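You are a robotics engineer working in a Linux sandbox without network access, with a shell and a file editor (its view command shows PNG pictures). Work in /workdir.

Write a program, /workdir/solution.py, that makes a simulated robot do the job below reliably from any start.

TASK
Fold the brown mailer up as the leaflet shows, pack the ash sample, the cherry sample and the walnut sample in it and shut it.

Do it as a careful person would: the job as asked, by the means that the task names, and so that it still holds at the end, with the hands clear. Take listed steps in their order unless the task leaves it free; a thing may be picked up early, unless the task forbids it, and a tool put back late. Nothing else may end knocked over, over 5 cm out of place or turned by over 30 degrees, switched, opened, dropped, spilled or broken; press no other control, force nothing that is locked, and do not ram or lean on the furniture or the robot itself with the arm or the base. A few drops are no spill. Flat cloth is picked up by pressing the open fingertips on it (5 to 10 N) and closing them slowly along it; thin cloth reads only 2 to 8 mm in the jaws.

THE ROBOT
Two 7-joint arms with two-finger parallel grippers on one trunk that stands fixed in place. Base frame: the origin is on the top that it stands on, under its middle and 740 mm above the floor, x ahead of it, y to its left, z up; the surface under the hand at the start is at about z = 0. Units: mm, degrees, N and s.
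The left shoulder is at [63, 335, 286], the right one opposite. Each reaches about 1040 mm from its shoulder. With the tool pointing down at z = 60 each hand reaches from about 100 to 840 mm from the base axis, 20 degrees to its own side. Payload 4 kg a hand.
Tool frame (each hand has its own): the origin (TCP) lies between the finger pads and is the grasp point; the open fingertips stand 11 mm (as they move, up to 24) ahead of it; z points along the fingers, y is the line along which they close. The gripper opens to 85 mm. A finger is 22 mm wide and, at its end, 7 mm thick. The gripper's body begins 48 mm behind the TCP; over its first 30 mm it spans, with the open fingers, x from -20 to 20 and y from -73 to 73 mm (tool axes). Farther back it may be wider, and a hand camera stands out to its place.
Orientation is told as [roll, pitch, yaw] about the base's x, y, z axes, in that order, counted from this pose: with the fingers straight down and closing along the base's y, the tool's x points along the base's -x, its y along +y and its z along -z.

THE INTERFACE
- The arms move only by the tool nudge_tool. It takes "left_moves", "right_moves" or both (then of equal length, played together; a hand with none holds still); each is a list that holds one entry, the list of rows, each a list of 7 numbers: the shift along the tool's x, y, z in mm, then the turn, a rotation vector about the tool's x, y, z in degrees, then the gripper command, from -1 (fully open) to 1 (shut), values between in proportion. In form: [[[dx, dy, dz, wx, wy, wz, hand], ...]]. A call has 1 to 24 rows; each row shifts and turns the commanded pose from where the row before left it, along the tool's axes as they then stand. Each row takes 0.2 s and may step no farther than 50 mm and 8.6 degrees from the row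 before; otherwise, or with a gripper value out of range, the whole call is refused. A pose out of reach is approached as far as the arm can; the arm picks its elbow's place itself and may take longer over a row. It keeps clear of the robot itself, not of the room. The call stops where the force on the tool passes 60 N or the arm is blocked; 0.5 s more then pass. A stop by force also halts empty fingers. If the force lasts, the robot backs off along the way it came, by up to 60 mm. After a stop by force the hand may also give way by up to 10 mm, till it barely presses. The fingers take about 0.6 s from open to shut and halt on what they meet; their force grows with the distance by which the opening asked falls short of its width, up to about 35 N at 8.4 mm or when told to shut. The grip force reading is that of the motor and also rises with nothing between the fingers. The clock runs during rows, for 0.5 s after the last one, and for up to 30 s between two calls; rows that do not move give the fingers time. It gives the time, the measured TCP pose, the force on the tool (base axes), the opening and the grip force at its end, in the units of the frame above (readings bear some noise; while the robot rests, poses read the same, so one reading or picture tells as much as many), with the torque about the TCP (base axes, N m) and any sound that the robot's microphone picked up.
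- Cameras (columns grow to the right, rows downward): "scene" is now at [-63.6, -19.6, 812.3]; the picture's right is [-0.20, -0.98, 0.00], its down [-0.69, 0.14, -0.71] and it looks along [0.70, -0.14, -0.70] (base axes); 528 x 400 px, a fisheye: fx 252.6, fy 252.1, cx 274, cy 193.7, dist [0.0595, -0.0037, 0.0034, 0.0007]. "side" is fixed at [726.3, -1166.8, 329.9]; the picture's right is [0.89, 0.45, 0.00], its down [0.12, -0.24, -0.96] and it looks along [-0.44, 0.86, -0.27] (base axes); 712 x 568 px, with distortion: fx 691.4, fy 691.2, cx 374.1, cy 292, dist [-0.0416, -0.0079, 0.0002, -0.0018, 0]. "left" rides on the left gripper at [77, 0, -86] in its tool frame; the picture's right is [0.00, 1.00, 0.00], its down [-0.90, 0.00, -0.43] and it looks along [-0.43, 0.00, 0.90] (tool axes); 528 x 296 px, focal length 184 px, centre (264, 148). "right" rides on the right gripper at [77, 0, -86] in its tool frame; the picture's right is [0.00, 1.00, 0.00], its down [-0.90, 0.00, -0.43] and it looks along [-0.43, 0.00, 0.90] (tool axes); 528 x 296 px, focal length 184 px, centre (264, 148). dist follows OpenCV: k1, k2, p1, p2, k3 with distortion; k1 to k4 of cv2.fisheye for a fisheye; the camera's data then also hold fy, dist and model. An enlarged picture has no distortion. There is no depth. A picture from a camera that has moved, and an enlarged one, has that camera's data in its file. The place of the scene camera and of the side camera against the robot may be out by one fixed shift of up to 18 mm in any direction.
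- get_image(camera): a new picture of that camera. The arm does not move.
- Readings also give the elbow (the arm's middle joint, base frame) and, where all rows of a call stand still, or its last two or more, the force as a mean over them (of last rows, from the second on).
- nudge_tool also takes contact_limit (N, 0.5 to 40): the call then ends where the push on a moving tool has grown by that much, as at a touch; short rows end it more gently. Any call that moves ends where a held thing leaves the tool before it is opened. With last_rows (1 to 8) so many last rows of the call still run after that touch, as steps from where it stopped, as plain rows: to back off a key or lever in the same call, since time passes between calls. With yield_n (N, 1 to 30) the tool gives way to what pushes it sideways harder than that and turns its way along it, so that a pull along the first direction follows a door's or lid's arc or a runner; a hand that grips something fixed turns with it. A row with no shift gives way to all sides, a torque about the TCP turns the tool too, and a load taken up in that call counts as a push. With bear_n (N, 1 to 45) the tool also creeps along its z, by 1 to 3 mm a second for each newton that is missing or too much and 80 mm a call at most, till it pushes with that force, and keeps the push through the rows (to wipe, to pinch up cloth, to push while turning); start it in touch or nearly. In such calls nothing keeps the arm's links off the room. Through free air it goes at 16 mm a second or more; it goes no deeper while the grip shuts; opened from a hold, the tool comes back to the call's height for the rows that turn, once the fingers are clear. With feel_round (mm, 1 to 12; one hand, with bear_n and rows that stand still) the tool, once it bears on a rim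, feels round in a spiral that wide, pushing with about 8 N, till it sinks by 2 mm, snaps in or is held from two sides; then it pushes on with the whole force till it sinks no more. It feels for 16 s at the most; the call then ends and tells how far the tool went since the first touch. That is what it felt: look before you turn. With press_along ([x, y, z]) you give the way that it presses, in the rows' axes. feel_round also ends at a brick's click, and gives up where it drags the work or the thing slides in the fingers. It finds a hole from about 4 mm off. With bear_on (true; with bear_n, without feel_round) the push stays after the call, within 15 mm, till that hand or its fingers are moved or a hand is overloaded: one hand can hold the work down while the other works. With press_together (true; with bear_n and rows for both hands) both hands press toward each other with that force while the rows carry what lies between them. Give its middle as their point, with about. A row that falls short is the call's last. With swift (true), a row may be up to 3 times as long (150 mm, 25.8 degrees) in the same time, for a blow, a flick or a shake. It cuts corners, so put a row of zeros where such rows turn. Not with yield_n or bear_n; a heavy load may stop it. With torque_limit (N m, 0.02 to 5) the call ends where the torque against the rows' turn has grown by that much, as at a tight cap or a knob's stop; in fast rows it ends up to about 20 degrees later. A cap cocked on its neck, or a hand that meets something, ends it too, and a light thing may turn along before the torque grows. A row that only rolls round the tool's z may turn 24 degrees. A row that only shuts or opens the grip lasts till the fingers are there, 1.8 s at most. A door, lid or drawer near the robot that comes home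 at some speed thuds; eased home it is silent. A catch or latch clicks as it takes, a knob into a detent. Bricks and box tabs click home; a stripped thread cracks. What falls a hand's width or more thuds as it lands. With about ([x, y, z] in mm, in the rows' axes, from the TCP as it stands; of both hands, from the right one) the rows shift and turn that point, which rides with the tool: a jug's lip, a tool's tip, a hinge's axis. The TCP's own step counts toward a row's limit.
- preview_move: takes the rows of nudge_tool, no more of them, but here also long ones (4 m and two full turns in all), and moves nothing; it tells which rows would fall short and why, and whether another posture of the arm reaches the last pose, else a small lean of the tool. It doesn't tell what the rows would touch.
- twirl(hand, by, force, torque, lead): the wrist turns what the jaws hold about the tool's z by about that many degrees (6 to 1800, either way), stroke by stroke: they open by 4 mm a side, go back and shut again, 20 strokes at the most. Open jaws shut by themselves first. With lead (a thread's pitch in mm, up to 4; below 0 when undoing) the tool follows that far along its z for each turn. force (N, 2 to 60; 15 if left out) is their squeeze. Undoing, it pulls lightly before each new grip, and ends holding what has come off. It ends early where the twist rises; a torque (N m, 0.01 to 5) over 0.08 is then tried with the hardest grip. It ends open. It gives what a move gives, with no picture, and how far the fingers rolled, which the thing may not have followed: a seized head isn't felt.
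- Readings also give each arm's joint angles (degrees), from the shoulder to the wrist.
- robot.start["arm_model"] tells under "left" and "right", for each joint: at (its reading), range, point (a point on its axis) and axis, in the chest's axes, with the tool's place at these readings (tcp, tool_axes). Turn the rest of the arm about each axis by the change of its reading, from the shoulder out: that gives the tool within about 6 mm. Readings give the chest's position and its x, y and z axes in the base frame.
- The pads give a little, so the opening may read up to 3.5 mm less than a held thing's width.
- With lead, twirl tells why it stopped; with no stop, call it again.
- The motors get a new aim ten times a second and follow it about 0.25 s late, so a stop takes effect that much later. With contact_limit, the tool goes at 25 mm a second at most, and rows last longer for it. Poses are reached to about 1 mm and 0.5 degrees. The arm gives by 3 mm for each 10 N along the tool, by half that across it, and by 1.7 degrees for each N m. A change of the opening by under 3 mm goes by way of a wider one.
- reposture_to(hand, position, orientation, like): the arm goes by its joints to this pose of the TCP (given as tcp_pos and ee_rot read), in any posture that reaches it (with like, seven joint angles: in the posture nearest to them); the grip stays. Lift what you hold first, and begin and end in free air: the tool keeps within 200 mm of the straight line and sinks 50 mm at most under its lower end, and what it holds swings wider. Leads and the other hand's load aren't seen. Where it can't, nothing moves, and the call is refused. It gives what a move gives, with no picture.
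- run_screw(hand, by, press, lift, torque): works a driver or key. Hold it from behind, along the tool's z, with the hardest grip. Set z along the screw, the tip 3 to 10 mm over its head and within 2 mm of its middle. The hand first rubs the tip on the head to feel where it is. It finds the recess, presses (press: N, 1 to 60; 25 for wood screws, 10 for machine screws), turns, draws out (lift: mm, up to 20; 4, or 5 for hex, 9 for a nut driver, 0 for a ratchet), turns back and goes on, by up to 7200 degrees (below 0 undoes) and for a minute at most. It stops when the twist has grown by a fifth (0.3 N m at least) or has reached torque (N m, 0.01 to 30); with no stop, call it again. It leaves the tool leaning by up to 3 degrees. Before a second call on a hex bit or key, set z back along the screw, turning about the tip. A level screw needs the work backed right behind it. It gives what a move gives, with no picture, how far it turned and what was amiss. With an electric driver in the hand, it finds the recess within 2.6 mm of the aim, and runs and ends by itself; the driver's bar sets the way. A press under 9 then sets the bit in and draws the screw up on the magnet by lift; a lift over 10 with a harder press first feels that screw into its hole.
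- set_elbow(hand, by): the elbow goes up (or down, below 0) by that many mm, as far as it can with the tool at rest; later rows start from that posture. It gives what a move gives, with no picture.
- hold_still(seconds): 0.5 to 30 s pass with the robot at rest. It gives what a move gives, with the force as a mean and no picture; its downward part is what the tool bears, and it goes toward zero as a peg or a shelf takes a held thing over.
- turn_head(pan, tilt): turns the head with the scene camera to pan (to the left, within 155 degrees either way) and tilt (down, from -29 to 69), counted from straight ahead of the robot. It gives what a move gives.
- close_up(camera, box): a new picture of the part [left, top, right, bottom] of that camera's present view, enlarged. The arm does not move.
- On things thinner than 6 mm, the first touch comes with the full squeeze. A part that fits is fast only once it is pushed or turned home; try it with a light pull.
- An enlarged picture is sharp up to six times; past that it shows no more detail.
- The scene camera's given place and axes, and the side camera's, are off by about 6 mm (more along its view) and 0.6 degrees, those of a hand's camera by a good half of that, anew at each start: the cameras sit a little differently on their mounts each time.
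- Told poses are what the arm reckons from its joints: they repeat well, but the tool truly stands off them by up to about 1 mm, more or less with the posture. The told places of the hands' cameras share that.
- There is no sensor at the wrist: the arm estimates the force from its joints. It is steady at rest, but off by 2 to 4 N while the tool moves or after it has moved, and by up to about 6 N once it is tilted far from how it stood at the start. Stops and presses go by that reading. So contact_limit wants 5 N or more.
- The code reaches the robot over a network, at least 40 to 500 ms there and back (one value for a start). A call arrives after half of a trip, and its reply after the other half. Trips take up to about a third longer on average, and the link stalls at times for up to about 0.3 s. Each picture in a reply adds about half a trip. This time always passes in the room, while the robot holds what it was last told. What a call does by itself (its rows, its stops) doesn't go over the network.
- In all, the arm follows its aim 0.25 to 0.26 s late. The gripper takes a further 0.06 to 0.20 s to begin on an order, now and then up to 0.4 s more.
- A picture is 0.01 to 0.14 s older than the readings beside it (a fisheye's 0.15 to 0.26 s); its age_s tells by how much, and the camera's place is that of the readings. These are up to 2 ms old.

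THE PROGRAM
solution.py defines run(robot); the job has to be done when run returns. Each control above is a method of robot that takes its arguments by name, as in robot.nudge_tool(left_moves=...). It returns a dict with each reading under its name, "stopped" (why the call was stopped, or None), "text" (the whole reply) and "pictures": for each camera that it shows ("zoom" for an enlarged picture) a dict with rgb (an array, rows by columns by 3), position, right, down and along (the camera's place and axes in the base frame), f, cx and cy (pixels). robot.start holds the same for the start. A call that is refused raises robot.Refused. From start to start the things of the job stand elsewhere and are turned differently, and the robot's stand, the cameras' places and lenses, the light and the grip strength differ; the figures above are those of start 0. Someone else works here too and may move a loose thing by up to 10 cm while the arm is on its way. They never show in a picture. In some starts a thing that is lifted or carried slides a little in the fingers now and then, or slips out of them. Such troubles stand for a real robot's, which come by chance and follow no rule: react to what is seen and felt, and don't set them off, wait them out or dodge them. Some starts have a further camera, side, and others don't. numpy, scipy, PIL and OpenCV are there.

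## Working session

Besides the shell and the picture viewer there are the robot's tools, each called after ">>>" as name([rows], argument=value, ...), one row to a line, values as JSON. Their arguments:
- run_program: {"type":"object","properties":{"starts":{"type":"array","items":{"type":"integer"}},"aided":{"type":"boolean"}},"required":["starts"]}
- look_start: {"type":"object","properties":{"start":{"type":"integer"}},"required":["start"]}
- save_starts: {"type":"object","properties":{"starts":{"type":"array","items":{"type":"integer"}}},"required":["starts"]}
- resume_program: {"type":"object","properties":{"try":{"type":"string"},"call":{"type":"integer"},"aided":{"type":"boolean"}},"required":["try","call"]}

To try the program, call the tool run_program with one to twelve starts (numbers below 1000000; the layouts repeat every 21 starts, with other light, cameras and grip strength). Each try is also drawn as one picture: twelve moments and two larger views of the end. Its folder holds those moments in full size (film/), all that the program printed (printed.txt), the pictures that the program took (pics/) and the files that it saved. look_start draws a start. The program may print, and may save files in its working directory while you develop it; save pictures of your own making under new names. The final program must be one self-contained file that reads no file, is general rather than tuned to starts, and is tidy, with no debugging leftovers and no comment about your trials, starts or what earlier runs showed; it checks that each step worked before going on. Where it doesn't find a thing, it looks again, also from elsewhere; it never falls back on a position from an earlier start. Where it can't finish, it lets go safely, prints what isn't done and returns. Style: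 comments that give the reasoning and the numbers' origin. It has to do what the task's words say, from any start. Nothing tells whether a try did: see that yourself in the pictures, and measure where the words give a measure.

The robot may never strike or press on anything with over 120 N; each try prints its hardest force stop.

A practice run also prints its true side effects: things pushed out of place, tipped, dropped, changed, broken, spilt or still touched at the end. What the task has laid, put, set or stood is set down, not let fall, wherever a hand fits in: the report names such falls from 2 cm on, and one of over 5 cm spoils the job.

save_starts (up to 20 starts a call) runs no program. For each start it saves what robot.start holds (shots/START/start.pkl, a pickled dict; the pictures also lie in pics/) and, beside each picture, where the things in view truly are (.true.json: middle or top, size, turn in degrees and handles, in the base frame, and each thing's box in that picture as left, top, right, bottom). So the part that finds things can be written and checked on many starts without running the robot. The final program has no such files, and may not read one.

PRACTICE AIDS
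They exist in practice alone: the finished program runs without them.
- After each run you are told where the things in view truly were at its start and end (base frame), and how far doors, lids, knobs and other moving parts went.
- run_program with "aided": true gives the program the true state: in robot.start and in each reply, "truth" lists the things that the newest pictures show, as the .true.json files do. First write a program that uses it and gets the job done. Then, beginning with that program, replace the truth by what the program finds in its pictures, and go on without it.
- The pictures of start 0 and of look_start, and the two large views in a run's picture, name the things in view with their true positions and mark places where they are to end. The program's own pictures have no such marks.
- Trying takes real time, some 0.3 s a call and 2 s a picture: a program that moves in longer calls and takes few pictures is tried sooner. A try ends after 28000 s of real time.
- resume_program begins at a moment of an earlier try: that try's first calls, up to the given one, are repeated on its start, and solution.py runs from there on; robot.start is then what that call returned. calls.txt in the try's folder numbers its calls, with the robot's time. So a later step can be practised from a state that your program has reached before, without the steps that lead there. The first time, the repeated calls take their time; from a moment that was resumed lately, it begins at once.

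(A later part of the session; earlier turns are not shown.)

```bash
cd /workdir; cat dev/j_see.py
```

```text
# ---------------------------------------------------------------- seeing

# Colours are told against the grey table, which cancels a camera's cast and gain:
# log(red / green), log(green / blue) and log brightness, read off pictures of the things.
TINTS = {"table": (0, 0, 0), "card": (.19, .28, -.25), "ash": (.10, .20, .24), "cherry": (.61, .36, -.45),
         "walnut": (.36, .20, -.89), "floor": (.27, -.03, -.2), "black": (0, 0, -1.4)}
# Inside the box the light is dim and brown.
BOXED_TINTS = {"card": (.24, .33, -1), "ash": (.135, .245, -.45), "cherry": (.63, .375, -1),
               "walnut": (.35, .20, -1.2), "label": (.03, .05, -.3)}
WOODS = ("ash", "cherry", "walnut")
TINT_SPREAD = vec(.06, .05, .35)    # shadows change the brightness, hardly the hue


def robot_spheres(rig):
    """(x, y, z, radius) of spheres that cover both arms, to know what they hide."""
    spheres = []
    for hand in HANDS:
        (p, R), y, tip = rig.pose(hand), rig.width(hand) / 2, ahead(np.clip(rig.width(hand), 0, 85))
        parts = [(0, side * far, z, r) for side in (1, -1) for far, z, r in
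                 ((y + 5, tip - 8, 16), (y + 7, tip - 28, 17), (y + 20, tip - 50, 22), (y / 2 + 25, -65, 26))]
        parts += [(0, 0, z, 50) for z in range(-95, -300, -35)] + [(66, 0, -90, 32), (56, 0, -168, 48)]
        spheres += [(*p + R @ part[:3], part[3]) for part in parts]
        chain = [SHOULDER[hand] * [1, 1, 0], SHOULDER[hand], vec(*rig.now[hand + "_elbow"]), p - WRIST_TO_TCP * R[:, 2]]
        spheres += [(*c, 64) for a, b in zip(chain, chain[1:]) for c in np.linspace(a, b, 10)]
    return np.array(spheres)


class Table:
    """The free part of the table: from its front edge to the leaflet's foot, and along to its end."""
    front = -272    # the right arm's foot stands at this edge

    def __init__(self, leaflet=400, end=1100):    # ample, until they have been seen
        self.leaflet, self.end = leaflet, end

    def holds(self, P):
        return (P @ BACK > self.front) & (P @ BACK < self.leaflet) & (P @ ALONG < self.end) & (P @ ALONG > 0)


def table_grid(back, along):
    return back[:, None, None] * BACK + along[None, :, None] * ALONG


def survey_table(views):
    """Finds the table's end where its grey stops, and the leaflet's
    foot as the best long straight step up in brightness."""
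    along = np.arange(600, 1100, 4.)
    grid = table_grid(np.arange(-220, 0, 4.), along)
    grey = np.percentile(sum(view.evidence("table", grid) for view in views), 75, axis=0) > 0
    begun = grey.cumsum().clip(0, 1)    # the blank may cover the first stretch
    end = along[np.cumsum(np.where(grey, 1, -.5) * begun).argmax()]

    back, along, best = np.arange(140, 340, 2.), np.arange(140, 760, 6.), (0, 0)
    for slant in np.arange(-.15, .15, .01):
        grid, rise = table_grid(back, along) + slant * (along - 450)[:, None] * BACK, 0
        for view in views:
            pixels = view.pixels(grid)
            bright = view.read(view.tint[..., 2], pixels)
            plain = view.read(view.seen * (view.field("card") < 0), pixels) > .99
            rise = np.maximum(rise, np.clip(bright[4:] - bright[:-4], 0, .2) * plain[4:] * plain[:-4])
        row = np.convolve(rise.mean(1), [1, 1, 1], "same").argmax()
        best = max(best, (rise[row].mean(), back[row + 2] - abs(slant) * 200))
    return Table(best[1] if best[0] > .07 else 400, end)


def table_tint(tint, where, reach):
    """The tint that the bare table has, or would have, all over a picture. Of all that shows
    `where` the table must be, it is the least warm in hue. Lamps and daylight make that hue drift
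    across the table, but gently, while the things on it differ by 0.2 and more at once. So the
    bare part is grown from there, by `reach` or so at a time, over all that is within 0.07."""
    warmth = tint[..., 0] + tint[..., 1]
    bare = where & (warmth < np.percentile(warmth[where], 8) + .14)
    overall = np.median(tint[bare], axis=0)
    local = np.zeros_like(tint) + overall
    for _ in range(6):
        weight = cv2.erode(bare.astype(np.float32), np.ones((3, 3)))    # not the rims of the things
        sums = np.dstack([(tint[..., :2] - overall[:2]) * weight[..., None], weight])
        sums = cv2.GaussianBlur(sums, (0, 0), reach) + cv2.GaussianBlur(sums, (0, 0), 4 * reach) / 20
        local[..., :2] = overall[:2] + sums[..., :2] / (sums[..., 2:] + 1e-3)
        bare = where & (abs(tint - local)[..., :2].max(2) < .07)
    return local


class View:
    """A picture without distortion. `fix` mends the camera's told place: a shift (mm) and a
    turn (degrees), both in the axes of its mount."""

    def __init__(self, picture, camera, mount, spheres, fixes, table):
        self.camera, self.mount, self.fixes = camera, mount, fixes
        self.told = vec(*picture["position"]), np.array([picture[k] for k in ("right", "down", "along")])
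        self.f, self.middle = picture["f"], vec(picture["cx"] - .5, picture["cy"] - .5)
        logs = np.log(cv2.GaussianBlur(picture["rgb"].astype(np.float32), (0, 0), .7) + 4)
        self.size = logs.shape[1::-1]

        position, axes = self.place()
        pixels = np.dstack(np.meshgrid(*[np.arange(1.5, n, 4) for n in self.size]))
        rays = np.dstack([(pixels - self.middle) / self.f, np.ones(pixels.shape[:2])]) @ axes
        rays /= np.linalg.norm(rays, axis=2, keepdims=True)
        to = spheres[:, :3] - position
        beyond = (to ** 2).sum(1) - spheres[:, 3] ** 2
        seen = ~(rays @ to[beyond > 0].T > np.sqrt(beyond[beyond > 0])).any(2)
        self.seen = cv2.resize(seen.astype(np.float32), self.size, interpolation=cv2.INTER_NEAREST)

        ground = position - rays * position[2] / np.minimum(rays[..., 2:], -.01)
        self.over_table = cv2.resize(table.holds(ground).astype(np.float32), self.size)
        self.tint = np.dstack([logs[..., 0] - logs[..., 1], logs[..., 1] - logs[..., 2], logs.mean(2)])
        coarse = cv2.resize(self.tint, seen.shape[::-1], interpolation=cv2.INTER_AREA)
        lit = coarse[..., 2] > np.median(coarse[..., 2]) - .6
        where = seen & lit & table.holds(ground) & (ground @ BACK < 230)    # 230: short of the leaflet
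        self.usable = where.sum() > 100
        if self.usable:
            cells_a_mm = self.f / 4 / np.median(np.linalg.norm(ground[where] - position, axis=1))
            self.tint -= cv2.resize(table_tint(coarse, where, 20 * cells_a_mm), self.size)
        self.tints, self.fields = TINTS, {}

    def place(self, fix=None):
        fix = self.fixes[self.camera] if fix is None else fix
        spin = Rotation.from_rotvec(self.mount @ fix[3:], degrees=True).as_matrix()
        return self.told[0] + self.mount @ fix[:3], self.told[1] @ spin.T

    def pixels(self, P, fix=None):
        position, axes = self.place(fix)
        d = (P - position) @ axes.T
        return self.middle + self.f * d[..., :2] / np.maximum(d[..., 2:], 5)

    def field(self, stuff):
        """From -1 to 1: how much each pixel looks like that stuff."""
        if stuff not in self.fields:
            if stuff == "card":    # yellowness alone: it holds in shadow, and the pink floor has none
                share = np.clip((.3 * self.tint[..., 0] + self.tint[..., 1]) / .3, 0, 1)
            else:
                odds = {k: np.exp(-np.linalg.norm((self.tint - tint) / TINT_SPREAD, axis=2))
                        for k, tint in self.tints.items()}
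                share = odds[stuff] / sum(odds.values())
            if stuff in WOODS:
                share = cv2.morphologyEx(share, cv2.MORPH_OPEN, np.ones((3, 3)))
                filled = np.zeros(share.shape, np.uint8)    # the white label is part of the sample
                blobs = cv2.findContours((share > .5).astype(np.uint8), cv2.RETR_EXTERNAL, cv2.CHAIN_APPROX_SIMPLE)[0]
                for blob in blobs:
                    hull = cv2.convexHull(blob)
                    if cv2.contourArea(blob) > .45 * cv2.contourArea(hull):
                        cv2.fillConvexPoly(filled, hull, 1)
                share = np.maximum(share, cv2.blur(filled.astype(np.float32), (3, 3)))
            self.fields[stuff] = (2 * share - 1).astype(np.float32)
        return self.fields[stuff]

    def read(self, image, pixels):
        return cv2.remap(image, pixels.astype(np.float32), None, cv2.INTER_LINEAR, borderValue=0)

    def trusted(self, stuff):
        """The field, but 0 behind the arms. Off the table there is other card and wood
        (pallets, the leaflet's pictures), so there it only tells where the stuff is not."""
        return np.minimum(self.field(stuff), self.over_table) * self.seen

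    def evidence(self, stuff, P):
        return self.read(self.trusted(stuff), self.pixels(P))


def silhouette(slabs, to_pixels, size):
    """A slab is (R, t, the outline of its middle plane, half its thickness)."""
    mask = np.zeros(size[::-1], np.uint8)
    for R, t, outline, half in slabs:
        for z in (-half, 0, half):
            corners = np.clip(to_pixels(t + (outline + z * UP) @ R.T), -2000, 2000)
            cv2.fillPoly(mask, [np.round(corners * 8).astype(np.int32)], 1, shift=3)
    return mask


def search(views, stuff, shape, middle, reach, yaws, size, z, grid):
    """The frame within reach at which the shape best fills the stuff, seen from above on the
    plane z, and the share of the evidence that agrees. `size` bounds the shape's radius."""
    def shadow(C, Q):    # the grid cells on which the points Q fall, seen from C
        return n + (C + (Q - C) * (z - C[2]) / np.minimum(Q[:, 2:] - C[2], -20) - middle)[:, :2] / grid

    n, m = int(size / grid) + 4, int(reach / grid)
    steps = grid * np.arange(-n - m, n + m + 1)
    P = np.dstack([*np.meshgrid(middle[0] + steps, middle[1] + steps), np.full((len(steps),) * 2, z)])
    maps, best = [view.evidence(stuff, P) for view in views], (-np.inf, Frame(middle, 0), 0)
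    for yaw in yaws if views else ():
        slabs, score, forms = shape(Frame(middle, yaw)), 0, []
        for view, evidence in zip(views, maps):
            mask = silhouette(slabs, partial(shadow, view.place()[0]), (2 * n + 1,) * 2)
            forms.append(2 * mask.astype(np.float32) - cv2.dilate(mask, np.ones((7, 7))))    # a rim counts against
            score = score + cv2.matchTemplate(evidence, forms[-1], cv2.TM_CCORR)
        j, i = np.unravel_index(score.argmax(), score.shape)
        if score[j, i] > best[0]:
            most = sum((abs(form) * (evidence[j:j + 2 * n + 1, i:i + 2 * n + 1] != 0)).sum()
                       for form, evidence in zip(forms, maps))
            most = max(most, abs(forms[0]).sum() / 3)    # a third of the shape must be in view
            best = score[j, i], Frame(middle[:2] + grid * vec(i - m, j - m), yaw), score[j, i] / most
    return best[1:]


def rim(slabs):
    """Points along all the slabs' edges: (slab, point, the edge's outward normal) in the slab's own axes."""
    parts = []
    for k, (_, _, outline, _) in enumerate(slabs):
        ahead_of = np.roll(outline, -1, 0)
        sense = np.sign(np.cross(outline, ahead_of)[:, 2].sum())
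        for a, b in zip(outline, ahead_of):
            count = int(np.linalg.norm(b - a) / 7)
            parts += [(k, *a + (b - a) * (i + .5) / count, *sense * unit(np.cross(b - a, UP))) for i in range(count)]
    parts = np.array(parts)
    return parts[:, 0].astype(int), parts[:, 1:4], parts[:, 4:]


def edges(view, stuff, slabs, which, points, normals, span):
    """Finds where the stuff ends, up to `span` mm from the model's outline in that view.
    Returns the model's points (slab, local place), the pixels found, their normals and mm a pixel,
    and apart from these how many of the points should have been in view."""
    R, t, half = (np.array([slab[k] for slab in slabs])[which] for k in (0, 1, 3))

    def world(local):
        return t + np.einsum("nij,nj->ni", R, local)

    eye = np.einsum("nji,nj->ni", R, view.place()[0] - world(points))
    # Where the cut edge faces the camera, the outline runs along the slab's far face.
    points = points - (half * np.sign(eye[:, 2]) * np.sign((eye * normals).sum(1)))[:, None] * UP
    at = view.pixels(world(points))
    along, out = (view.pixels(world(points + d)) - at for d in (np.cross(UP, normals), normals))
    across = along[:, ::-1] * [1, -1] / (np.linalg.norm(along, axis=1, keepdims=True) + 1e-9)
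    across *= np.sign((across * out).sum(1))[:, None]
    scale = np.linalg.norm(eye, axis=1) / view.f
    steps = np.linspace(-1, 1, 41)[None] * (span / scale + 2.5)[:, None]
    lines = at[:, None] + steps[..., None] * across[:, None]
    inside = view.read(silhouette(slabs, view.pixels, view.size).astype(np.float32), lines)
    keep = (view.read(view.seen, lines).min(1) > .99) & ((inside * (steps > 1.8)).max(1) < .5)
    fall = sum(sign * view.read(view.field(stuff), lines - sign * 1.3 * across[:, None]) for sign in (1, -1))
    peak = (fall * np.exp(-np.linspace(-.7, .7, 41) ** 2)).argmax(1)
    rows = np.arange(len(peak))
    mass = np.clip(fall - .5 * fall[rows, peak, None], 0, None) * (abs(steps - steps[rows, peak, None]) < 2.5) + 1e-9
    offset = (mass * steps).sum(1) / mass.sum(1)
    found = keep & (fall[rows, peak] > .6) & (peak % 40 > 0)
    return [part[found] for part in (which, points, at + offset[:, None] * across, across, scale)], keep.sum()


def fit(views, stuff, shape, start, weight, spans, fixes=lambda x, view: None):
    """Least squares of the model's outline on the edges seen. `shape` makes slabs of the numbers,
    which are believed to be `start` with the information matrix `weight`.
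    Returns them, their covariance, and the share and count of outline points that agree."""
    x, outline = start.copy(), rim(shape(start))
    if not views:
        return x, np.linalg.inv(weight), 0, 0
    for span in spans:
        for view in views:
            if fixes(x, view) is not None:
                view.fixes[view.camera] = fixes(x, view)
        matches, expected = zip(*[edges(view, stuff, shape(x), *outline, span) for view in views])
        # A pixel's third, and a millimetre for the model. Neighbours err alike: 1 in 6 counts.
        noise = np.concatenate([np.hypot(m[4] / 3, 1) for m in matches])

        def misses(x):
            R, t = (np.array([slab[k] for slab in shape(x)]) for k in (0, 1))
            parts = []
            for view, (k, local, pixels, across, scale) in zip(views, matches):
                model = view.pixels(t[k] + np.einsum("nij,nj->ni", R[k], local), fixes(x, view))
                parts.append(((model - pixels) * across).sum(1) * scale)
            return np.concatenate(parts) / noise

        miss = misses(x)
        slope = [(misses(x + .05 * step) - miss) / .05 for step in np.eye(len(x))]
        # Blur makes the stuff look a little larger or smaller all round: one more unknown a view.
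        owner = np.repeat(range(len(views)), [len(m[0]) for m in matches])
        scale = np.concatenate([m[4] for m in matches])
        slope = np.column_stack(slope + [(owner == k) * scale / noise for k in range(len(views))])
        prior = block_diag(weight, np.eye(len(views)) / .7 ** 2)
        pull = np.r_[weight @ (start - x), np.zeros(len(views))]
        change = np.zeros(len(prior))
        for width in np.geomspace(span, 1 + span / 6, 5):    # edges that miss by far count less and less
            trusted = slope.T / (1 + ((miss + slope @ change) / width) ** 2) ** 2 / 6
            covariance = np.linalg.inv(prior + trusted @ slope)
            change = covariance @ (pull - trusted @ miss)
        x = x + change[:len(x)]
    agree = (abs(miss + slope @ change) < 2).sum()
    return x, covariance[:len(x), :len(x)], agree / max(sum(expected), 1), agree


def mailer_slabs(frame, angles):
    return [(R, t, PANELS[name][3], 1.5) for name, (R, t) in folded(frame, angles).items()]


SAMPLE = vec((45, 24, 8), (-45, 24, 8), (-45, -24, 8), (45, -24, 8))    # 90 by 48 by 16


def sample_slabs(frame, floor=0):
    return [(frame.M, frame.c + floor * UP, SAMPLE, 8)]


def corners(slabs):
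    return np.vstack([t + outline @ R.T for R, t, outline, _ in slabs])


def agreement(views, stuff, slabs):
    """How much of the stuff the slabs cover, less what else they cover, in square mm."""
    total, middle = 0, corners(slabs[:1]).mean(0)
    for view in views:
        covered = (silhouette(slabs, view.pixels, view.size) * view.trusted(stuff)).sum()
        total += covered * (np.linalg.norm(view.place()[0] - middle) / view.f) ** 2
    return total


def locate(views, name, middle, reach, floor=0):
    """A sample that lies flat at that height within reach of the middle, or None. Its wood tells
    which it is; against the table, its whole outline then tells exactly where."""
    shape = partial(sample_slabs, floor=floor)
    S, sure = search(views, name, shape, middle, reach, range(0, 180, 6), 55, floor + 16, 2)
    x, _, share, _ = fit(views, name if floor else "card", lambda x: shape(Frame(x, x[2])),
                         np.r_[S.c[:2], S.yaw], np.diag(vec(6, 6, 10) ** -2), (7, 4, 2.5))
    print('    locate', name, 'sure %.2f share %.2f' % (sure, share)) #dev
    return (Frame(x, x[2]) if share > .5 else S) if sure > .45 else None


CAMERAS = ("scene", *HANDS)
SIDE = ("outer", "top", "inner")


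class Eyes:
    """What is known of the mailer, the samples, the table and the cameras themselves."""

    def __init__(self, rig):
        self.rig, self.B, self.angles, self.samples, self.table = rig, None, {}, {}, Table()
        # The cameras' mends, and their information matrix: the errors that the interface gives.
        self.fixes = {camera: np.zeros(6) for camera in CAMERAS}
        self.known = np.diag(np.repeat([12, .7, 3.5, .4, 3.5, .4], 3) ** -2.)
        rig.call("turn_head", pan=-38, tilt=55)
        self.lenses = {"scene": rig.call("get_image", camera="scene")["pictures"]["scene"],
                       **{hand: rig.robot.start["pictures"][hand] for hand in HANDS}}
        self.homes = {camera: self.mount(camera) for camera in CAMERAS}

    def mount(self, camera):
        return self.rig.pose(camera) if camera in HANDS else (np.zeros(3), np.eye(3))

    def window(self, camera, points):
        """The part of the camera's picture that holds the points."""
        lens, (p0, R0), (p, R) = self.lenses[camera], self.homes[camera], self.mount(camera)
        axes = np.array([lens[k] for k in ("right", "down", "along")])
        d = (p0 + (points - p) @ R @ R0.T - lens["position"]) @ axes.T
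        slope, size = d[:, :2] / np.maximum(d[:, 2:], 1), np.array(lens["rgb"].shape[1::-1])
        if lens.get("model") == "fisheye":
            r = np.linalg.norm(slope, axis=1, keepdims=True)
            slope *= np.arctan(r) * (1 + lens["dist"][0] * np.arctan(r) ** 2) / r
        pixels = np.clip(vec(lens["cx"], lens["cy"]) + lens["f"] * slope, 0, size)
        low, high = np.floor(pixels.min(0)), np.ceil(pixels.max(0))
        return [int(n) for n in (*low, *high)] if (high - low).min() > 24 else None

    def view(self, camera, points=None, margin=0):
        """A list of one picture, enlarged to the points and a margin round them if they are given;
        it is empty if that camera cannot show them."""
        if points is None:
            picture = self.rig.call("get_image", camera=camera)["pictures"][camera]
        else:
            box = self.window(camera, np.vstack([points + margin * toward(a) for a in range(0, 360, 45)]))
            if box is None:
                return []
            picture = self.rig.call("close_up", camera=camera, box=box)["pictures"]["zoom"]
        self.rig.keep(camera, picture) #dev
        view = View(picture, camera, self.mount(camera)[1], robot_spheres(self.rig), self.fixes, self.table)
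        return [view] if view.usable else []

    def views(self, points, margin):
        return self.view("scene", points, margin) + self.view("left") + self.view("right")

    def blank(self, guess=None):
        """Finds the flat blank. Being large and well known, it also tells how the cameras truly sit."""
        def shape(F):
            return mailer_slabs(F, {})

        views = self.views(corners(shape(guess)), 45) if guess else self.views(st(0, 440)[None], 450)
        fixes = np.array([self.fixes[camera] for camera in CAMERAS])
        start, shifted = guess, fixes.copy()
        if guess is None:
            start, _ = search(views, "card", shape, st(0, 440), 250, range(0, 360, 5), 340, 3, 6)
            if self.B is None and len(views) == 3:    # the scene camera may be 3 cm out at first
                yaws = start.yaw + np.arange(-6, 7, 2)
                by_scene, start = (search(some, "card", shape, start.c, 40, yaws, 340, 3, 4)[0]
                                   for some in (views[:1], views[1:]))
                shifted[0, :3] += start.c - by_scene.c
        x, covariance, share, count = fit(
            views, "card", lambda x: shape(Frame(x, x[2])), np.r_[start.c[:2], start.yaw, shifted.ravel()],
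            block_diag(np.eye(3) / 20 ** 2, self.known), (14, 8, 4, 3),
            lambda x, view: x[3:].reshape(3, 6)[CAMERAS.index(view.camera)])
        self.report = share, count, np.sqrt(np.diag(covariance)[:3]) #dev
        if share < .65 or count < 100:    # a true fit has nine tenths of some 300 points
            self.fixes.update(zip(CAMERAS, fixes))
            return self.blank() if guess else None
        self.fixes.update(zip(CAMERAS, x[3:].reshape(3, 6)))
        self.B, self.known = Frame(x, x[2]), np.linalg.inv(covariance[3:, 3:])
        return self.B

    def settle(self, views, B, angles, changed):
        """Fits the mailer's place and the angles of its free panels; returns the agreement too."""
        locked = any(name[0] == "top" and angle > 60 for name, angle in angles.items())
        held = ("front", "back") if locked else ()    # a locked side holds both walls by their ears
        loose = [name for name, angle in angles.items()
                 if name not in held and name[0] not in SIDE and not (name[0].endswith("ear") and angle > 45)]
        spread = np.r_[8, 8, 4, [8 if name in changed else 2.5 for name in loose]]

        def parts(x):
            return Frame(x, x[2]), {**angles, **dict(zip(loose, x[3:]))}

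        start = np.r_[B.c[:2], B.yaw, [angles[name] for name in loose]]
        x, _, share, count = fit(views, "card", lambda x: mailer_slabs(*parts(x)), start,
                                 np.diag(spread ** -2.), (14, 12, 7, 4, 3))
        self.report = share, count, np.sqrt(np.diag(_)[:3]) #dev
        return share * (count > 60), *parts(x)

    def mailer(self, guess=None, changed=None):
        """Finds the mailer near the guess, or None. `changed` holds the angles that the last step
        should have left; self.angles then tells those that it did leave."""
        guess, changed, before = guess or self.B, changed or {}, self.angles
        hoped = {**before, **changed}
        points = corners(mailer_slabs(guess, hoped) + mailer_slabs(guess, before))
        views = self.views(points, 45)
        share, B, _ = self.settle(views, guess, hoped, {})
        if share < .6:    # it has been moved, or the step went wrong
            views = self.view("scene", points, 150) + views
            far = [view for view in views if view.place()[0][2] > 280]
            yaws, results = guess.yaw + np.arange(-40, 41, 4), []
            for angles in (hoped, before):
                found, _ = search(far, "card", partial(mailer_slabs, angles=angles), guess.c, 130, yaws, 400, 40, 5)
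                results += [self.settle(views, F, angles, {}) for F in (guess, found)]
            B = max(results, key=lambda result: result[0])[1]
        # How far did the step get, as a whole and then panel by panel? A panel that the outline
        # does not show counts as done: 600 square mm, a sixth of an ear, must speak against it.
        angles = hoped
        for names in [changed] + [[name] for name in changed]:
            options = {k: {**angles, **{name: before.get(name, 0) * (1 - k) + changed[name] * k for name in names}}
                       for k in np.arange(0, 1.25, .1)}
            scores = {k: agreement(views, "card", mailer_slabs(B, option)) - 600 * abs(1 - k) ** .5
                      for k, option in options.items()}
            angles = options[max(scores, key=scores.get)]
        share, B, angles = self.settle(views, B, angles, changed)
        if share < .5:
            return None
        self.B, self.angles = B, angles
        return B

    def sample(self, name, reach):
        """Looks closely for a sample near where it was last seen."""
        middle = self.samples[name].c
        S = locate(self.view("right", middle[None], reach + 50), name, middle, reach)
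        self.samples[name] = S or self.samples[name]
        return S

    def seek(self, name):
        """Looks for a sample all over the table, then closely at the likeliest place."""
        views = self.view("right") + self.view("scene", st(0, 600)[None], 300)
        self.samples[name], _ = search(views, name, sample_slabs, st(0, 600), 380, range(0, 180, 15), 55, 16, 5)
        return self.sample(name, 30)

    def contents(self):
        """{name: place} of the samples that lie in the open box, seen from above it."""
        opening = self.B.out([(u, v, 70) for u, v in ((-93, -63), (93, -63), (93, 63), (-93, 63))])
        views = self.view("right", opening, 25)
        for view in views:
            view.tints, view.tint = BOXED_TINTS, cv2.GaussianBlur(view.tint, (0, 0), 1.5)
            view.over_table = cv2.fillConvexPoly(np.zeros_like(view.seen), view.pixels(opening).astype(np.int32), 1)
        return {name: S for name in WOODS if (S := locate(views, name, self.B.c, 80, 3))}
```

```bash
cd /workdir; tail -50 runs/070_start165/log.txt | cut -c1-300; cat dev/f_prim.py; sed -n 1,70p dev/g_fold.py
```

```text
  caged #100 t124 l -169.0 -76.3 23.5 F -2.6 -0.3 3.8 w0.0 | r 105.0 255.7 23.8 F 2.7 2.6 4.8 w0.0
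  moved #102 t131 l -74.0 263.5 25.3 F -3.0 1.3 4.1 w0.0 | r 147.4 -98.4 25.5 F 2.2 1.6 4.0 w0.0
   plan -5 427 165 (('front', -1), ('tuck', 1)) 16
steer #106 t132 q0.95/287 at -7 428 167.9  | err 0.6 -1.0 -0.1 
  caged #108 t137 l 171.5 -72.4 23.3 F 2.4 -4.2 6.8 w0.0 | r -172.7 73.8 23.8 F -3.6 3.8 4.2 w0.0
  moved #109 t139 l 110.7 -141.9 23.5 F 3.3 1.2 4.9 w0.0 | r -170.5 92.8 23.8 F -0.1 -1.9 6.3 w0.0
   plan 30 440 150 (('front', 1), ('back', -1)) 4
steer #113 t140 q0.86/256 at 26 440 151.4  | err 0.4 -0.2 0.4 
steer #119 t145 q0.94/420 at 26 440 151.4  | err 0.1 -0.1 0.4 
press jolts 0 #123 t152 r -74.9 61.4 24.6 F 0.1 2.1 30.0 w0.0
edge give 8.8 shift 0.0 #126 t157 l -71.1 -105.6 22.6 F 2.9 -12.8 4.6 w52.4
lifted give 0.1 #127 t162 l -69.9 -50.0 85.6 F 0.1 -1.7 -0.5 w50.3
   FAKE jolt
raise_walls #132 t164 q0.90/378 at 26 441 151.3 fro=22 +frea=-0 -frea=0 | err 0.3 -1.0 0.3 fro:22 -frea:0
press jolts 1 #138 t172 r -75.5 61.8 24.8 F 0.2 1.3 30.1 w0.0
edge give 9.2 shift -3.8 #142 t179 l -71.3 -102.2 22.7 F 3.1 -14.4 7.0 w53.2
   STOP #143 nudge_tool stopped in row 4 (left hand): the held thing left the tool; the commanded pose is now the measured one 
lifted give 1.6 #144 t185 l -70.9 -47.7 86.8 F 0.1 -4.9 -1.9 w50.8
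short 5.8 #147 t192 l 53.9 -29.3 62.1 F 0.9 -7.3 4.4 w0.0
short 1.8 #148 t193 l 53.7 -26.4 58.9 F 0.9 -8.4 6.4 w0.0
short 0.2 #149 t194 l 53.7 -25.6 57.7 F 1.8 -8.6 6.8 w0.0
raise_walls #156 t207 q0.92/266 at 25 441 151.9 fro=69 +frea=-8 -frea=-8 | err 0.3 -0.9 -0.1 fro:69 +frea:-8 -frea:-8
press jolts 1 #160 t214 r -75.1 62.4 24.8 F 1.1 1.1 28.3 w0.0
short 3.8 #162 t219 l 54.1 -27.8 60.5 F 0.6 -5.2 4.5 w0.0
short 1.5 #163 t220 l 54.2 -26.7 58.5 F 0.4 -6.6 6.0 w0.0
short 0.5 #164 t220 l 54.2 -25.9 57.6 F 1.4 -6.9 6.0 w0.0
raise_walls #171 t234 q0.90/270 at 25 441 152.0 fro=70 +frea=-8 -frea=-8 | err 0.3 -0.6 0.0 fro:70 +frea:-8 -frea:-8
press jolts 1 #175 t241 r -74.7 61.9 24.9 F 0.1 0.6 30.5 w0.0
short 3.8 #177 t246 l 54.2 -28.2 60.2 F 0.2 -5.8 4.6 w0.0
short 1.8 #178 t246 l 54.1 -26.8 58.5 F 0.5 -6.4 5.8 w0.0
short 0.5 #179 t247 l 54.3 -26.0 57.5 F 1.1 -5.4 6.8 w0.0
raise_walls #186 t261 q0.90/270 at 24 441 152.1 fro=70 +frea=-8 -frea=-8 | err 0.9 -1.2 0.1 fro:70 +frea:-9 -frea:-9
press jolts 1 #190 t267 r -75.5 62.4 24.9 F 2.6 1.6 28.1 w0.0
short 4.2 #192 t272 l 54.7 -28.6 60.5 F 1.3 -4.8 4.2 w0.0
short 1.5 #193 t273 l 54.5 -26.9 58.1 F 2.7 -6.2 6.4 w0.0
short 0.2 #194 t274 l 54.6 -26.0 57.2 F 1.6 -6.9 6.2 w0.0
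raise_walls #201 t288 q0.84/282 at 25 441 152.1 fro=72 +frea=-8 -frea=-9 | err 0.7 -1.6 0.1 fro:70 +frea:-9 -frea:-9
Traceback (most recent call last):
  File "solution.py", line 1934, in do
    stage(rig, eyes)
    ~~~~~^^^^^^^^^^^
  File "solution.py", line 1804, in raise_walls
    fold(rig, eyes, front, {"front": 85, ("front ear", 1): -7, ("front ear", -1): -7}, 79)
    ~~~~^^^^^^^^^^^^^^^^^^^^^^^^^^^^^^^^^^^^^^^^^^^^^^^^^^^^^^^^^^^^^^^^^^^^^^^^^^^^^^^^^^
  File "solution.py", line 1776, in fold
    raise Trouble("the %s would not fold" % (panel if isinstance(panel, str) else panel[0]))
<run_path>.Trouble: the front would not fold

Stopped: the front would not fold. Not done: raising the front and back walls; closing the sides; packing the samples; bending the lid's wings; shutting the lid.
table {'leaflet': np.float64(231.99999999999997), 'end': np.float64(904.0)} fixes {'scene': [-2.3, -4.7, -1.3, 0.3, 0.3, 0.2], 'left': [1.3, -0.0, -2.0, -0.6, 0.0, 0.1], 'right': [-2.7, -0.5, 1.9, 0.0, -0.1, -0.1]}
# ---------------------------------------------------------------- folding: the single moves

# A crease keeps about 0.6 of the angle at which it was held for some 9 s. So whatever is to
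# stand square is bent to between 145 and 155 degrees and held there.
SETTING_TIME = 9

# Corners of the two shut fingertips, from the middle of their end face (tool axes).
TIP_CORNERS = np.array([(a * x, b * y, z) for x, y, z in ((9, 6.5, 0), (11, 6.5, -3), (8, 12.6, -7))
                        for a in (1, -1) for b in (1, -1)])


def ahead(opening):
    """How far the tips stand ahead of the TCP: they swing on 57 mm links (11 open, 23.8 shut)."""
    return np.sqrt(57.15 ** 2 - (opening / 2 - 6.2) ** 2) - 33


def pad_at(P, out, camera_side, lean, opening):
    """The pose that puts the end of the outer finger's pad at P; the fingers part along `out`."""
    R = tool(camera_side, out, lean)
    return P - R @ vec(0, np.sign(R[:, 1] @ out) * opening / 2, ahead(opening)), R, opening


class Crease:
    """A point on a crease, the way its panel lies when flat, and the way it rises."""

    def __init__(self, point, flat, rise=UP):
        self.point, self.flat, self.rise = point, flat, rise

    def way(self, angle):
        return self.flat * cos(angle) + self.rise * sin(angle)

    def push(self, angle, radius, R):
        """The pose in which the shut tips touch the panel's outer face."""
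        normal = self.way(angle + 90)
        tip = self.point + radius * self.way(angle) - (1.5 + (TIP_CORNERS @ R.T @ normal).max()) * normal
        return tip - TIP * R[:, 2], R, 0

    def angle(self, p, R):
        """The panel's angle while the shut tips push it."""
        angles = np.arange(0, 180, .25)
        gaps = [abs((self.push(a, 0, R)[0] - p) @ self.way(a + 90)) for a in angles]
        return angles[np.argmin(gaps)]


def hold_down(rig, hand, P, R, over, force=30):
    """Presses the shut tips on the card at P, coming down from `over` mm above. 30 N gives more
    friction than the other hand's push on a panel, and stays well under the arm's 60 N stop."""
    if hand in rig.busy:
        lift_off(rig, hand, 25)
    p = tips_at(P, R)[0]
    rig.move({hand: [(p + over * UP, R, 0), (p + 12 * UP, R)]})
    rig.to(hand, p - 2 * UP, step=6)
    rig.press(hand, force, -UP)


def lift_off(rig, hand, height, way=UP):
    rig.by(hand, 25 * way)
    rig.aim[hand] = rig.pose(hand)    # the press had shifted the aim
    rig.by(hand, (height - 25) * way)
    rig.busy.discard(hand)


def pry(rig, hand, crease, length, camera_side, angle, squeeze=10):
    """Lifts a flat panel by friction on its cut edge; no fingertip can get under it.
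    It takes 5 N on the edge, that is 4.5 mm of the arm's give; a `squeeze` of 7 to 10 mm leaves a
    margin. Returns the pad's pose for (distance from the crease, height) and the edge's height."""
    def at(r, z):    # leant by 6 degrees, the inner finger clears the card
        return pad_at(crease.point * [1, 1, 0] + crease.flat * r + z * UP, crease.flat, camera_side, 6, 50)

    def give(along):
        return (rig.pose(hand)[0] - rig.aim[hand][0]) @ along

    def radius(a):    # less squeeze as the pad comes to bear the panel
        return length - np.interp(a, (25, 60), (squeeze, 5))

    jolts, r = rig.jolts, length - squeeze
    rig.move({hand: [at(length + 10, 45), at(length + 10, 6), at(length + 7, 2)]})
    rig.move({hand: [at(length + 5, -1.5), at(r, -1.5)]}, step=4)
    for _ in range(3):    # the give tells where the edge truly is
        if give(crease.flat) > squeeze - 1.5:
            break
        r -= squeeze - give(crease.flat)
        rig.move({hand: [at(r, -1.5)]}, step=4)
    shift = r + squeeze - length
    rig.say(f'edge give {give(crease.flat):.1f} shift {shift:.1f}', [hand]) #dev
    rig.move({hand: [at(shift + radius(a) * cos(a), radius(a) * sin(a)) for a in range(0, angle + 1, 5)]}, rest=5)
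    rig.say(f'lifted give {give(crease.way(angle)):.1f}', [hand]) #dev
    top = (length + 4) * sin(angle)
    rig.fake(hand) #dev
    if rig.jolts > jolts:    # the squeeze has then shoved the mailer along
        rig.move({hand: [at(30, top + 8), at(length + 15, top + 8)]})
        raise Jolt("the mailer slid while a panel was pried up")
    return at, top


def sweep(rig, hand, crease, radius, first, last, R, sink=0):
    """Pushes a panel round its crease and holds it there while the crease takes its set.
    R is the tool's axes, or gives them for an angle. Returns the tips' pose for an angle."""
    axes = R if callable(R) else lambda a: R

    def at(a):
        p, R, w = crease.push(a, radius, axes(min(a, last)))
        return p - sink * (a - first) / (last - first) * UP, R, w

    rig.move({hand: [at(a) for a in np.linspace(first, last, int((last - first) / 10) + 2)]}, step=20)
    aim = last
    for _ in range(3):    # the arm gives
        short = last - crease.angle(*rig.pose(hand))
        rig.say(f'short {short:.1f}', [hand]) #dev
        if short < 1.5 or aim > last + 15:
            break
        aim += short
        rig.move({hand: [at(aim)]})
    rig.call("hold_still", seconds=SETTING_TIME)
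    return at
# ---------------------------------------------------------------- folding: walls, ears and sides

def scoop(rig, hand, crease, camera_side, start, radii, last, lean):
    """Raises a whole chain of panels with the open pad, from under its pried-up end at `start` from
    the crease. Returns the pad's pose for (angle, radius)."""
    def at(a, r, lean_now=None):
        return pad_at(crease.point + r * crease.way(a), crease.flat, camera_side,
                      lean - a / 4 if lean_now is None else lean_now, 50)

    def low(r, z):
        return pad_at(crease.point * [1, 1, 0] + r * crease.flat + z * UP, crease.flat, camera_side, lean, 50)

    rig.move({hand: [low(start + 15, 45), low(start + 10, 8)]})
    arc = [at(a, np.interp(a, (10, last), radii)) for a in np.linspace(10, last, 12)]
    rig.move({hand: [low(radii[0], 8)] + arc}, step=20, rest=5)
    return at


def front_wall(rig, B, raised):
    """The right hand holds the base. The left pries up the wall (68 high), which then stays clear of
    the table, and sweeps it over from behind. B is the mailer's frame, here and below;
    `raised` is the wall's angle, which a try before may have left."""
    U, V, hand = B.U, B.V, "left"
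    lk = lambda t: rig.look(t, at=(0, 0, 60), half=200) #dev
    rig.expect(['front']) #dev
    hold_down(rig, "right", B(-75, 52, 3), tool(-U, V, 24), 70)
    if raised < 45:
        rig.to(hand, B(120, -140, 100))
        at, top = pry(rig, hand, Crease(B(-70, -61.5, 1.5), -V), 68, -U, 80)
        rig.move({hand: [at(25, top), at(75, top + 10)]})
    crease, R = Crease(B(55, -61.5, 1.5), -V), tool(-U, -V, 15)
    rig.move({hand: [(B(55, -150, 105), R, 0), crease.push(20, 82, R)]})
    sweep(rig, hand, crease, 52, 25, 146, R)
    lk('front') #dev
    # The tips go back along the arc: lifted straight, they would drag the wall with them.
    rig.move({hand: [crease.push(a, 56, R) for a in range(135, 65, -13)] + [(B(55, -110, 130), R)]})
    lift_off(rig, "right", 100)
    lk('free') #dev


def back_wall(rig, B, raised):
    """The back wall has no free edge: the lid and the tuck flap hang on it. The right hand pries up
    the flap (61 long), scoops up the lid from under it, and so gets behind the wall itself."""
    U, V, hand = B.U, B.V, "right"
    lk = lambda t: rig.look(t, at=(0, 90, 100), half=260) #dev
    rig.expect(['back','lid','tuck',('wing',1),('wing',-1)],angles={'front':90,('front ear',1):-22,('front ear',-1):-22}) #dev

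    def R(a):    # leant far, for the hand to pass under the lid
        return tool(-U, V, 55 - max(a - 30, 0) / 12)

    crease = Crease(B(-60, 61.5, 1.5), V)
    if raised < 45:    # else the hand is under the lid already
        rig.to(hand, B(-70, 290, 110))
        hold_down(rig, "left", B(-50, -20, 3), tool(-V, -V, 9), 110)
        at, top = pry(rig, hand, Crease(B(-55, 250.4, 1.5), V), 61, -U, 70, squeeze=7)
        rig.move({hand: [at(30, top), at(80, top)]})
        at = scoop(rig, hand, crease, -U, 250, (212, 200), 85, 45)
        rig.move({hand: [at(70, 215), at(55, 245), at(42, 285, 45),
                         crease.push(22, 285, R(0)), crease.push(12, 200, R(0))]})
    rig.move({hand: [crease.push(18, 110, R(0)), crease.push(32, 62, R(0))]}, step=25)
    crease = Crease(B(-70, 61.5, 1.5), V)
    sweep(rig, hand, crease, 52, 42, 151, R)
    lk('back') #dev
    rig.move({hand: [crease.push(a, 55, R(a)) for a in range(135, 55, -13)] + [crease.push(15, 170, R(0))]})
    rig.expect(angles={'back':84,'lid':-39,'tuck':26,('back ear',1):-31,('back ear',-1):-31}) #dev
    lk('free') #dev


def ear(rig, hand, B, side, end):
    """Turns in the ear of the back (end 1) or front wall (-1) on that side (1 or -1 along u)."""
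```

```bash
cd /workdir; for s in 131 160 162 169 172 176 2; do echo == $s; grep -m1 VARIANT runs/070_start$s/log.txt; awk '/press jolts/{c++} c>=1{print}' runs/070_start$s/log.txt | awk '/raise_walls/{n++; print; if ($0 ~ /fro=8/) exit; next} {print}' | cut -c1-170; done; ls runs/070_start165 runs/070_start165/film
```

```text
== 131
VARIANT 4
press jolts 0 #100 t120 r -74.8 62.1 24.9 F 1.9 1.4 30.5 w0.0
edge give 9.8 shift 0.0 #103 t125 l -70.4 -106.6 22.5 F 4.4 -11.3 4.7 w51.6
lifted give 5.3 #104 t130 l -71.3 -53.4 90.3 F 0.3 -5.2 6.6 w50.8
short 4.8 #107 t137 l 54.5 -29.8 60.3 F 0.3 -7.1 5.8 w0.0
short 0.8 #108 t138 l 54.4 -27.2 57.0 F 2.2 -6.7 7.8 w0.0
raise_walls #115 t151 q0.92/299 at 26 442 150.9 fro=85 +frea=-6 -frea=-6 | err 0.3 -0.1 -0.1 fro:85 +frea:-7 -frea:-7
== 160
VARIANT 3
press jolts 0 #100 t120 r -74.6 61.8 25.0 F 0.1 1.0 29.6 w0.0
edge give 8.6 shift 0.0 #103 t126 l -70.6 -105.4 23.3 F 3.5 -9.9 4.4 w51.4
lifted give 5.6 #104 t131 l -70.8 -53.3 90.6 F 1.8 -6.5 6.4 w51.1
short 4.5 #107 t137 l 54.8 -29.5 60.2 F 1.3 -8.2 4.0 w0.0
short 1.2 #108 t138 l 54.7 -27.1 57.6 F 1.5 -9.0 5.7 w0.0
raise_walls #115 t152 q0.95/312 at 26 442 151.2 fro=85 +frea=-6 -frea=-6 | err -0.9 -0.4 0.2 fro:85 +frea:-6 -frea:-6
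== 162
VARIANT 5
press jolts 0 #116 t165 r -74.9 62.0 24.9 F 0.5 0.4 29.6 w0.0
edge give 9.9 shift 0.0 #119 t171 l -71.1 -106.7 23.1 F 2.2 -11.8 4.2 w51.5
lifted give 6.1 #120 t176 l -71.4 -52.9 91.1 F 0.9 -4.6 8.3 w51.1
short 5.0 #123 t184 l 53.9 -30.1 60.4 F 1.5 -7.8 5.9 w0.0
short 1.2 #124 t185 l 53.9 -27.4 57.6 F 0.7 -9.0 5.8 w0.0
raise_walls #131 t199 q0.93/308 at 27 438 150.5 fro=86 +frea=-7 -frea=-7 | err 0.9 1.2 0.5 fro:85 +frea:-7 -frea:-7
== 169
VARIANT 2
press jolts 0 #100 t124 r -75.2 61.8 24.9 F 2.1 1.4 28.6 w0.0
edge give 9.1 shift 0.0 #103 t130 l -71.2 -105.9 22.9 F 2.9 -10.1 6.0 w52.8
lifted give 5.7 #104 t135 l -71.2 -53.5 90.6 F 1.4 -4.5 8.7 w52.0
short 5.0 #107 t142 l 54.4 -29.7 60.7 F 1.7 -5.6 6.8 w0.0
short 1.2 #108 t142 l 54.5 -27.3 57.6 F 2.1 -6.4 8.1 w0.0
raise_walls #115 t157 q0.91/304 at 27 441 150.9 fro=87 +frea=-8 -frea=-8 | err -0.7 0.4 -0.1 fro:85 +frea:-8 -frea:-8
== 172
VARIANT 1
press jolts 0 #82 t100 r -75.0 61.6 24.9 F 1.5 0.6 30.7 w0.0
edge give 8.6 shift 0.0 #85 t106 l -71.1 -105.5 23.5 F 1.8 -10.7 5.0 w52.5
lifted give 6.1 #86 t112 l -71.5 -52.6 91.2 F 0.7 -5.4 7.2 w51.5
   FAKE jolt
raise_walls #91 t113 q0.89/373 at 29 442 150.0 fro=37 +frea=0 -frea=-1 | err -0.9 -0.7 0.0 fro:38 -frea:0
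press jolts 1 #97 t124 r -75.2 61.7 24.9 F 1.6 0.5 27.7 w0.0
edge give 9.4 shift -3.7 #101 t131 l -72.7 -102.5 23.6 F 4.5 -11.8 6.5 w53.5
   STOP #102 nudge_tool stopped in row 4 (left hand): the held thing left the tool; the commanded pose is now the measured one 
lifted give 0.5 #103 t137 l -70.0 -47.4 85.8 F 0.4 -3.0 -0.4 w51.2
short 5.2 #106 t144 l 54.5 -29.2 61.2 F 1.1 -6.3 5.8 w0.0
short 1.2 #107 t145 l 54.5 -26.6 58.1 F 3.2 -8.2 8.1 w0.0
raise_walls #114 t160 q0.92/308 at 28 441 150.5 fro=86 +frea=-7 -frea=-6 | err -0.5 -1.2 -0.5 fro:85 +frea:-7 -frea:-7
== 176
VARIANT 7
press jolts 0 #86 t108 r -74.8 61.6 24.8 F 0.6 3.0 28.9 w0.0
edge give 9.8 shift -1.6 #90 t114 l -70.7 -105.0 22.9 F 3.1 -12.2 4.6 w52.5
lifted give 5.9 #91 t119 l -71.3 -51.2 91.0 F 1.0 -6.2 8.8 w51.1
short 4.8 #94 t126 l 54.1 -29.6 60.3 F 2.1 -9.0 5.0 w0.0
short 1.0 #95 t127 l 54.1 -26.8 57.5 F 3.6 -7.9 7.1 w0.0
raise_walls #102 t141 q0.92/302 at 30 441 149.8 fro=86 +frea=-8 -frea=-7 | err -1.1 -0.6 -0.2 fro:85 +frea:-8 -frea:-8
== 2
VARIANT 6
press jolts 0 #131 t171 r -74.7 61.6 25.2 F 0.6 2.5 30.4 w0.0
edge give 9.8 shift 0.0 #134 t177 l -71.5 -106.6 23.0 F 1.2 -12.0 3.3 w52.3
lifted give 6.1 #135 t182 l -71.6 -53.6 91.0 F 2.8 -5.0 5.8 w51.6
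short 5.2 #138 t189 l 53.7 -29.5 61.0 F 2.1 -5.0 4.1 w0.0
short 0.8 #139 t190 l 53.8 -26.4 57.7 F 4.5 -6.2 7.3 w0.0
raise_walls #146 t204 q0.95/320 at 27 437 150.4 fro=86 +frea=-9 -frea=-9 | err 0.9 0.7 0.4 fro:86 +frea:-9 -frea:-9
runs/070_start165:
calls.txt
film
film.png
log.txt
pics
printed.txt
solution.py
v001_blank.pkl
v002_blank.pkl
v003_blank.pkl
v004_sample_ash.pkl
v005_sample_cherry.pkl
v006_sample_walnut.pkl
v007_sample_ash.pkl
v008_sample_ash.pkl
v009_sample_ash.pkl
v010_sample_ash.pkl
v011_sample_ash.pkl
v012_sample_ash.pkl
v013_sample_cherry.pkl
v014_sample_cherry.pkl
v015_sample_cherry.pkl
v016_sample_walnut.pkl
v017_sample_walnut.pkl
v018_sample_walnut.pkl
v019_blank.pkl
v020_blank.pkl
v021_blank.pkl
v022_blank.pkl
v023_blank.pkl
v024_mailer.pkl
v025_mailer.pkl
v026_mailer.pkl
v027_mailer.pkl
v028_mailer.pkl

runs/070_start165/film:
00_0s.png
01_18s.png
02_36s.png
03_62s.png
04_79s.png
05_98s.png
06_119s.png
07_145s.png
08_171s.png
09_215s.png
10_259s.png
11_297s.png
```

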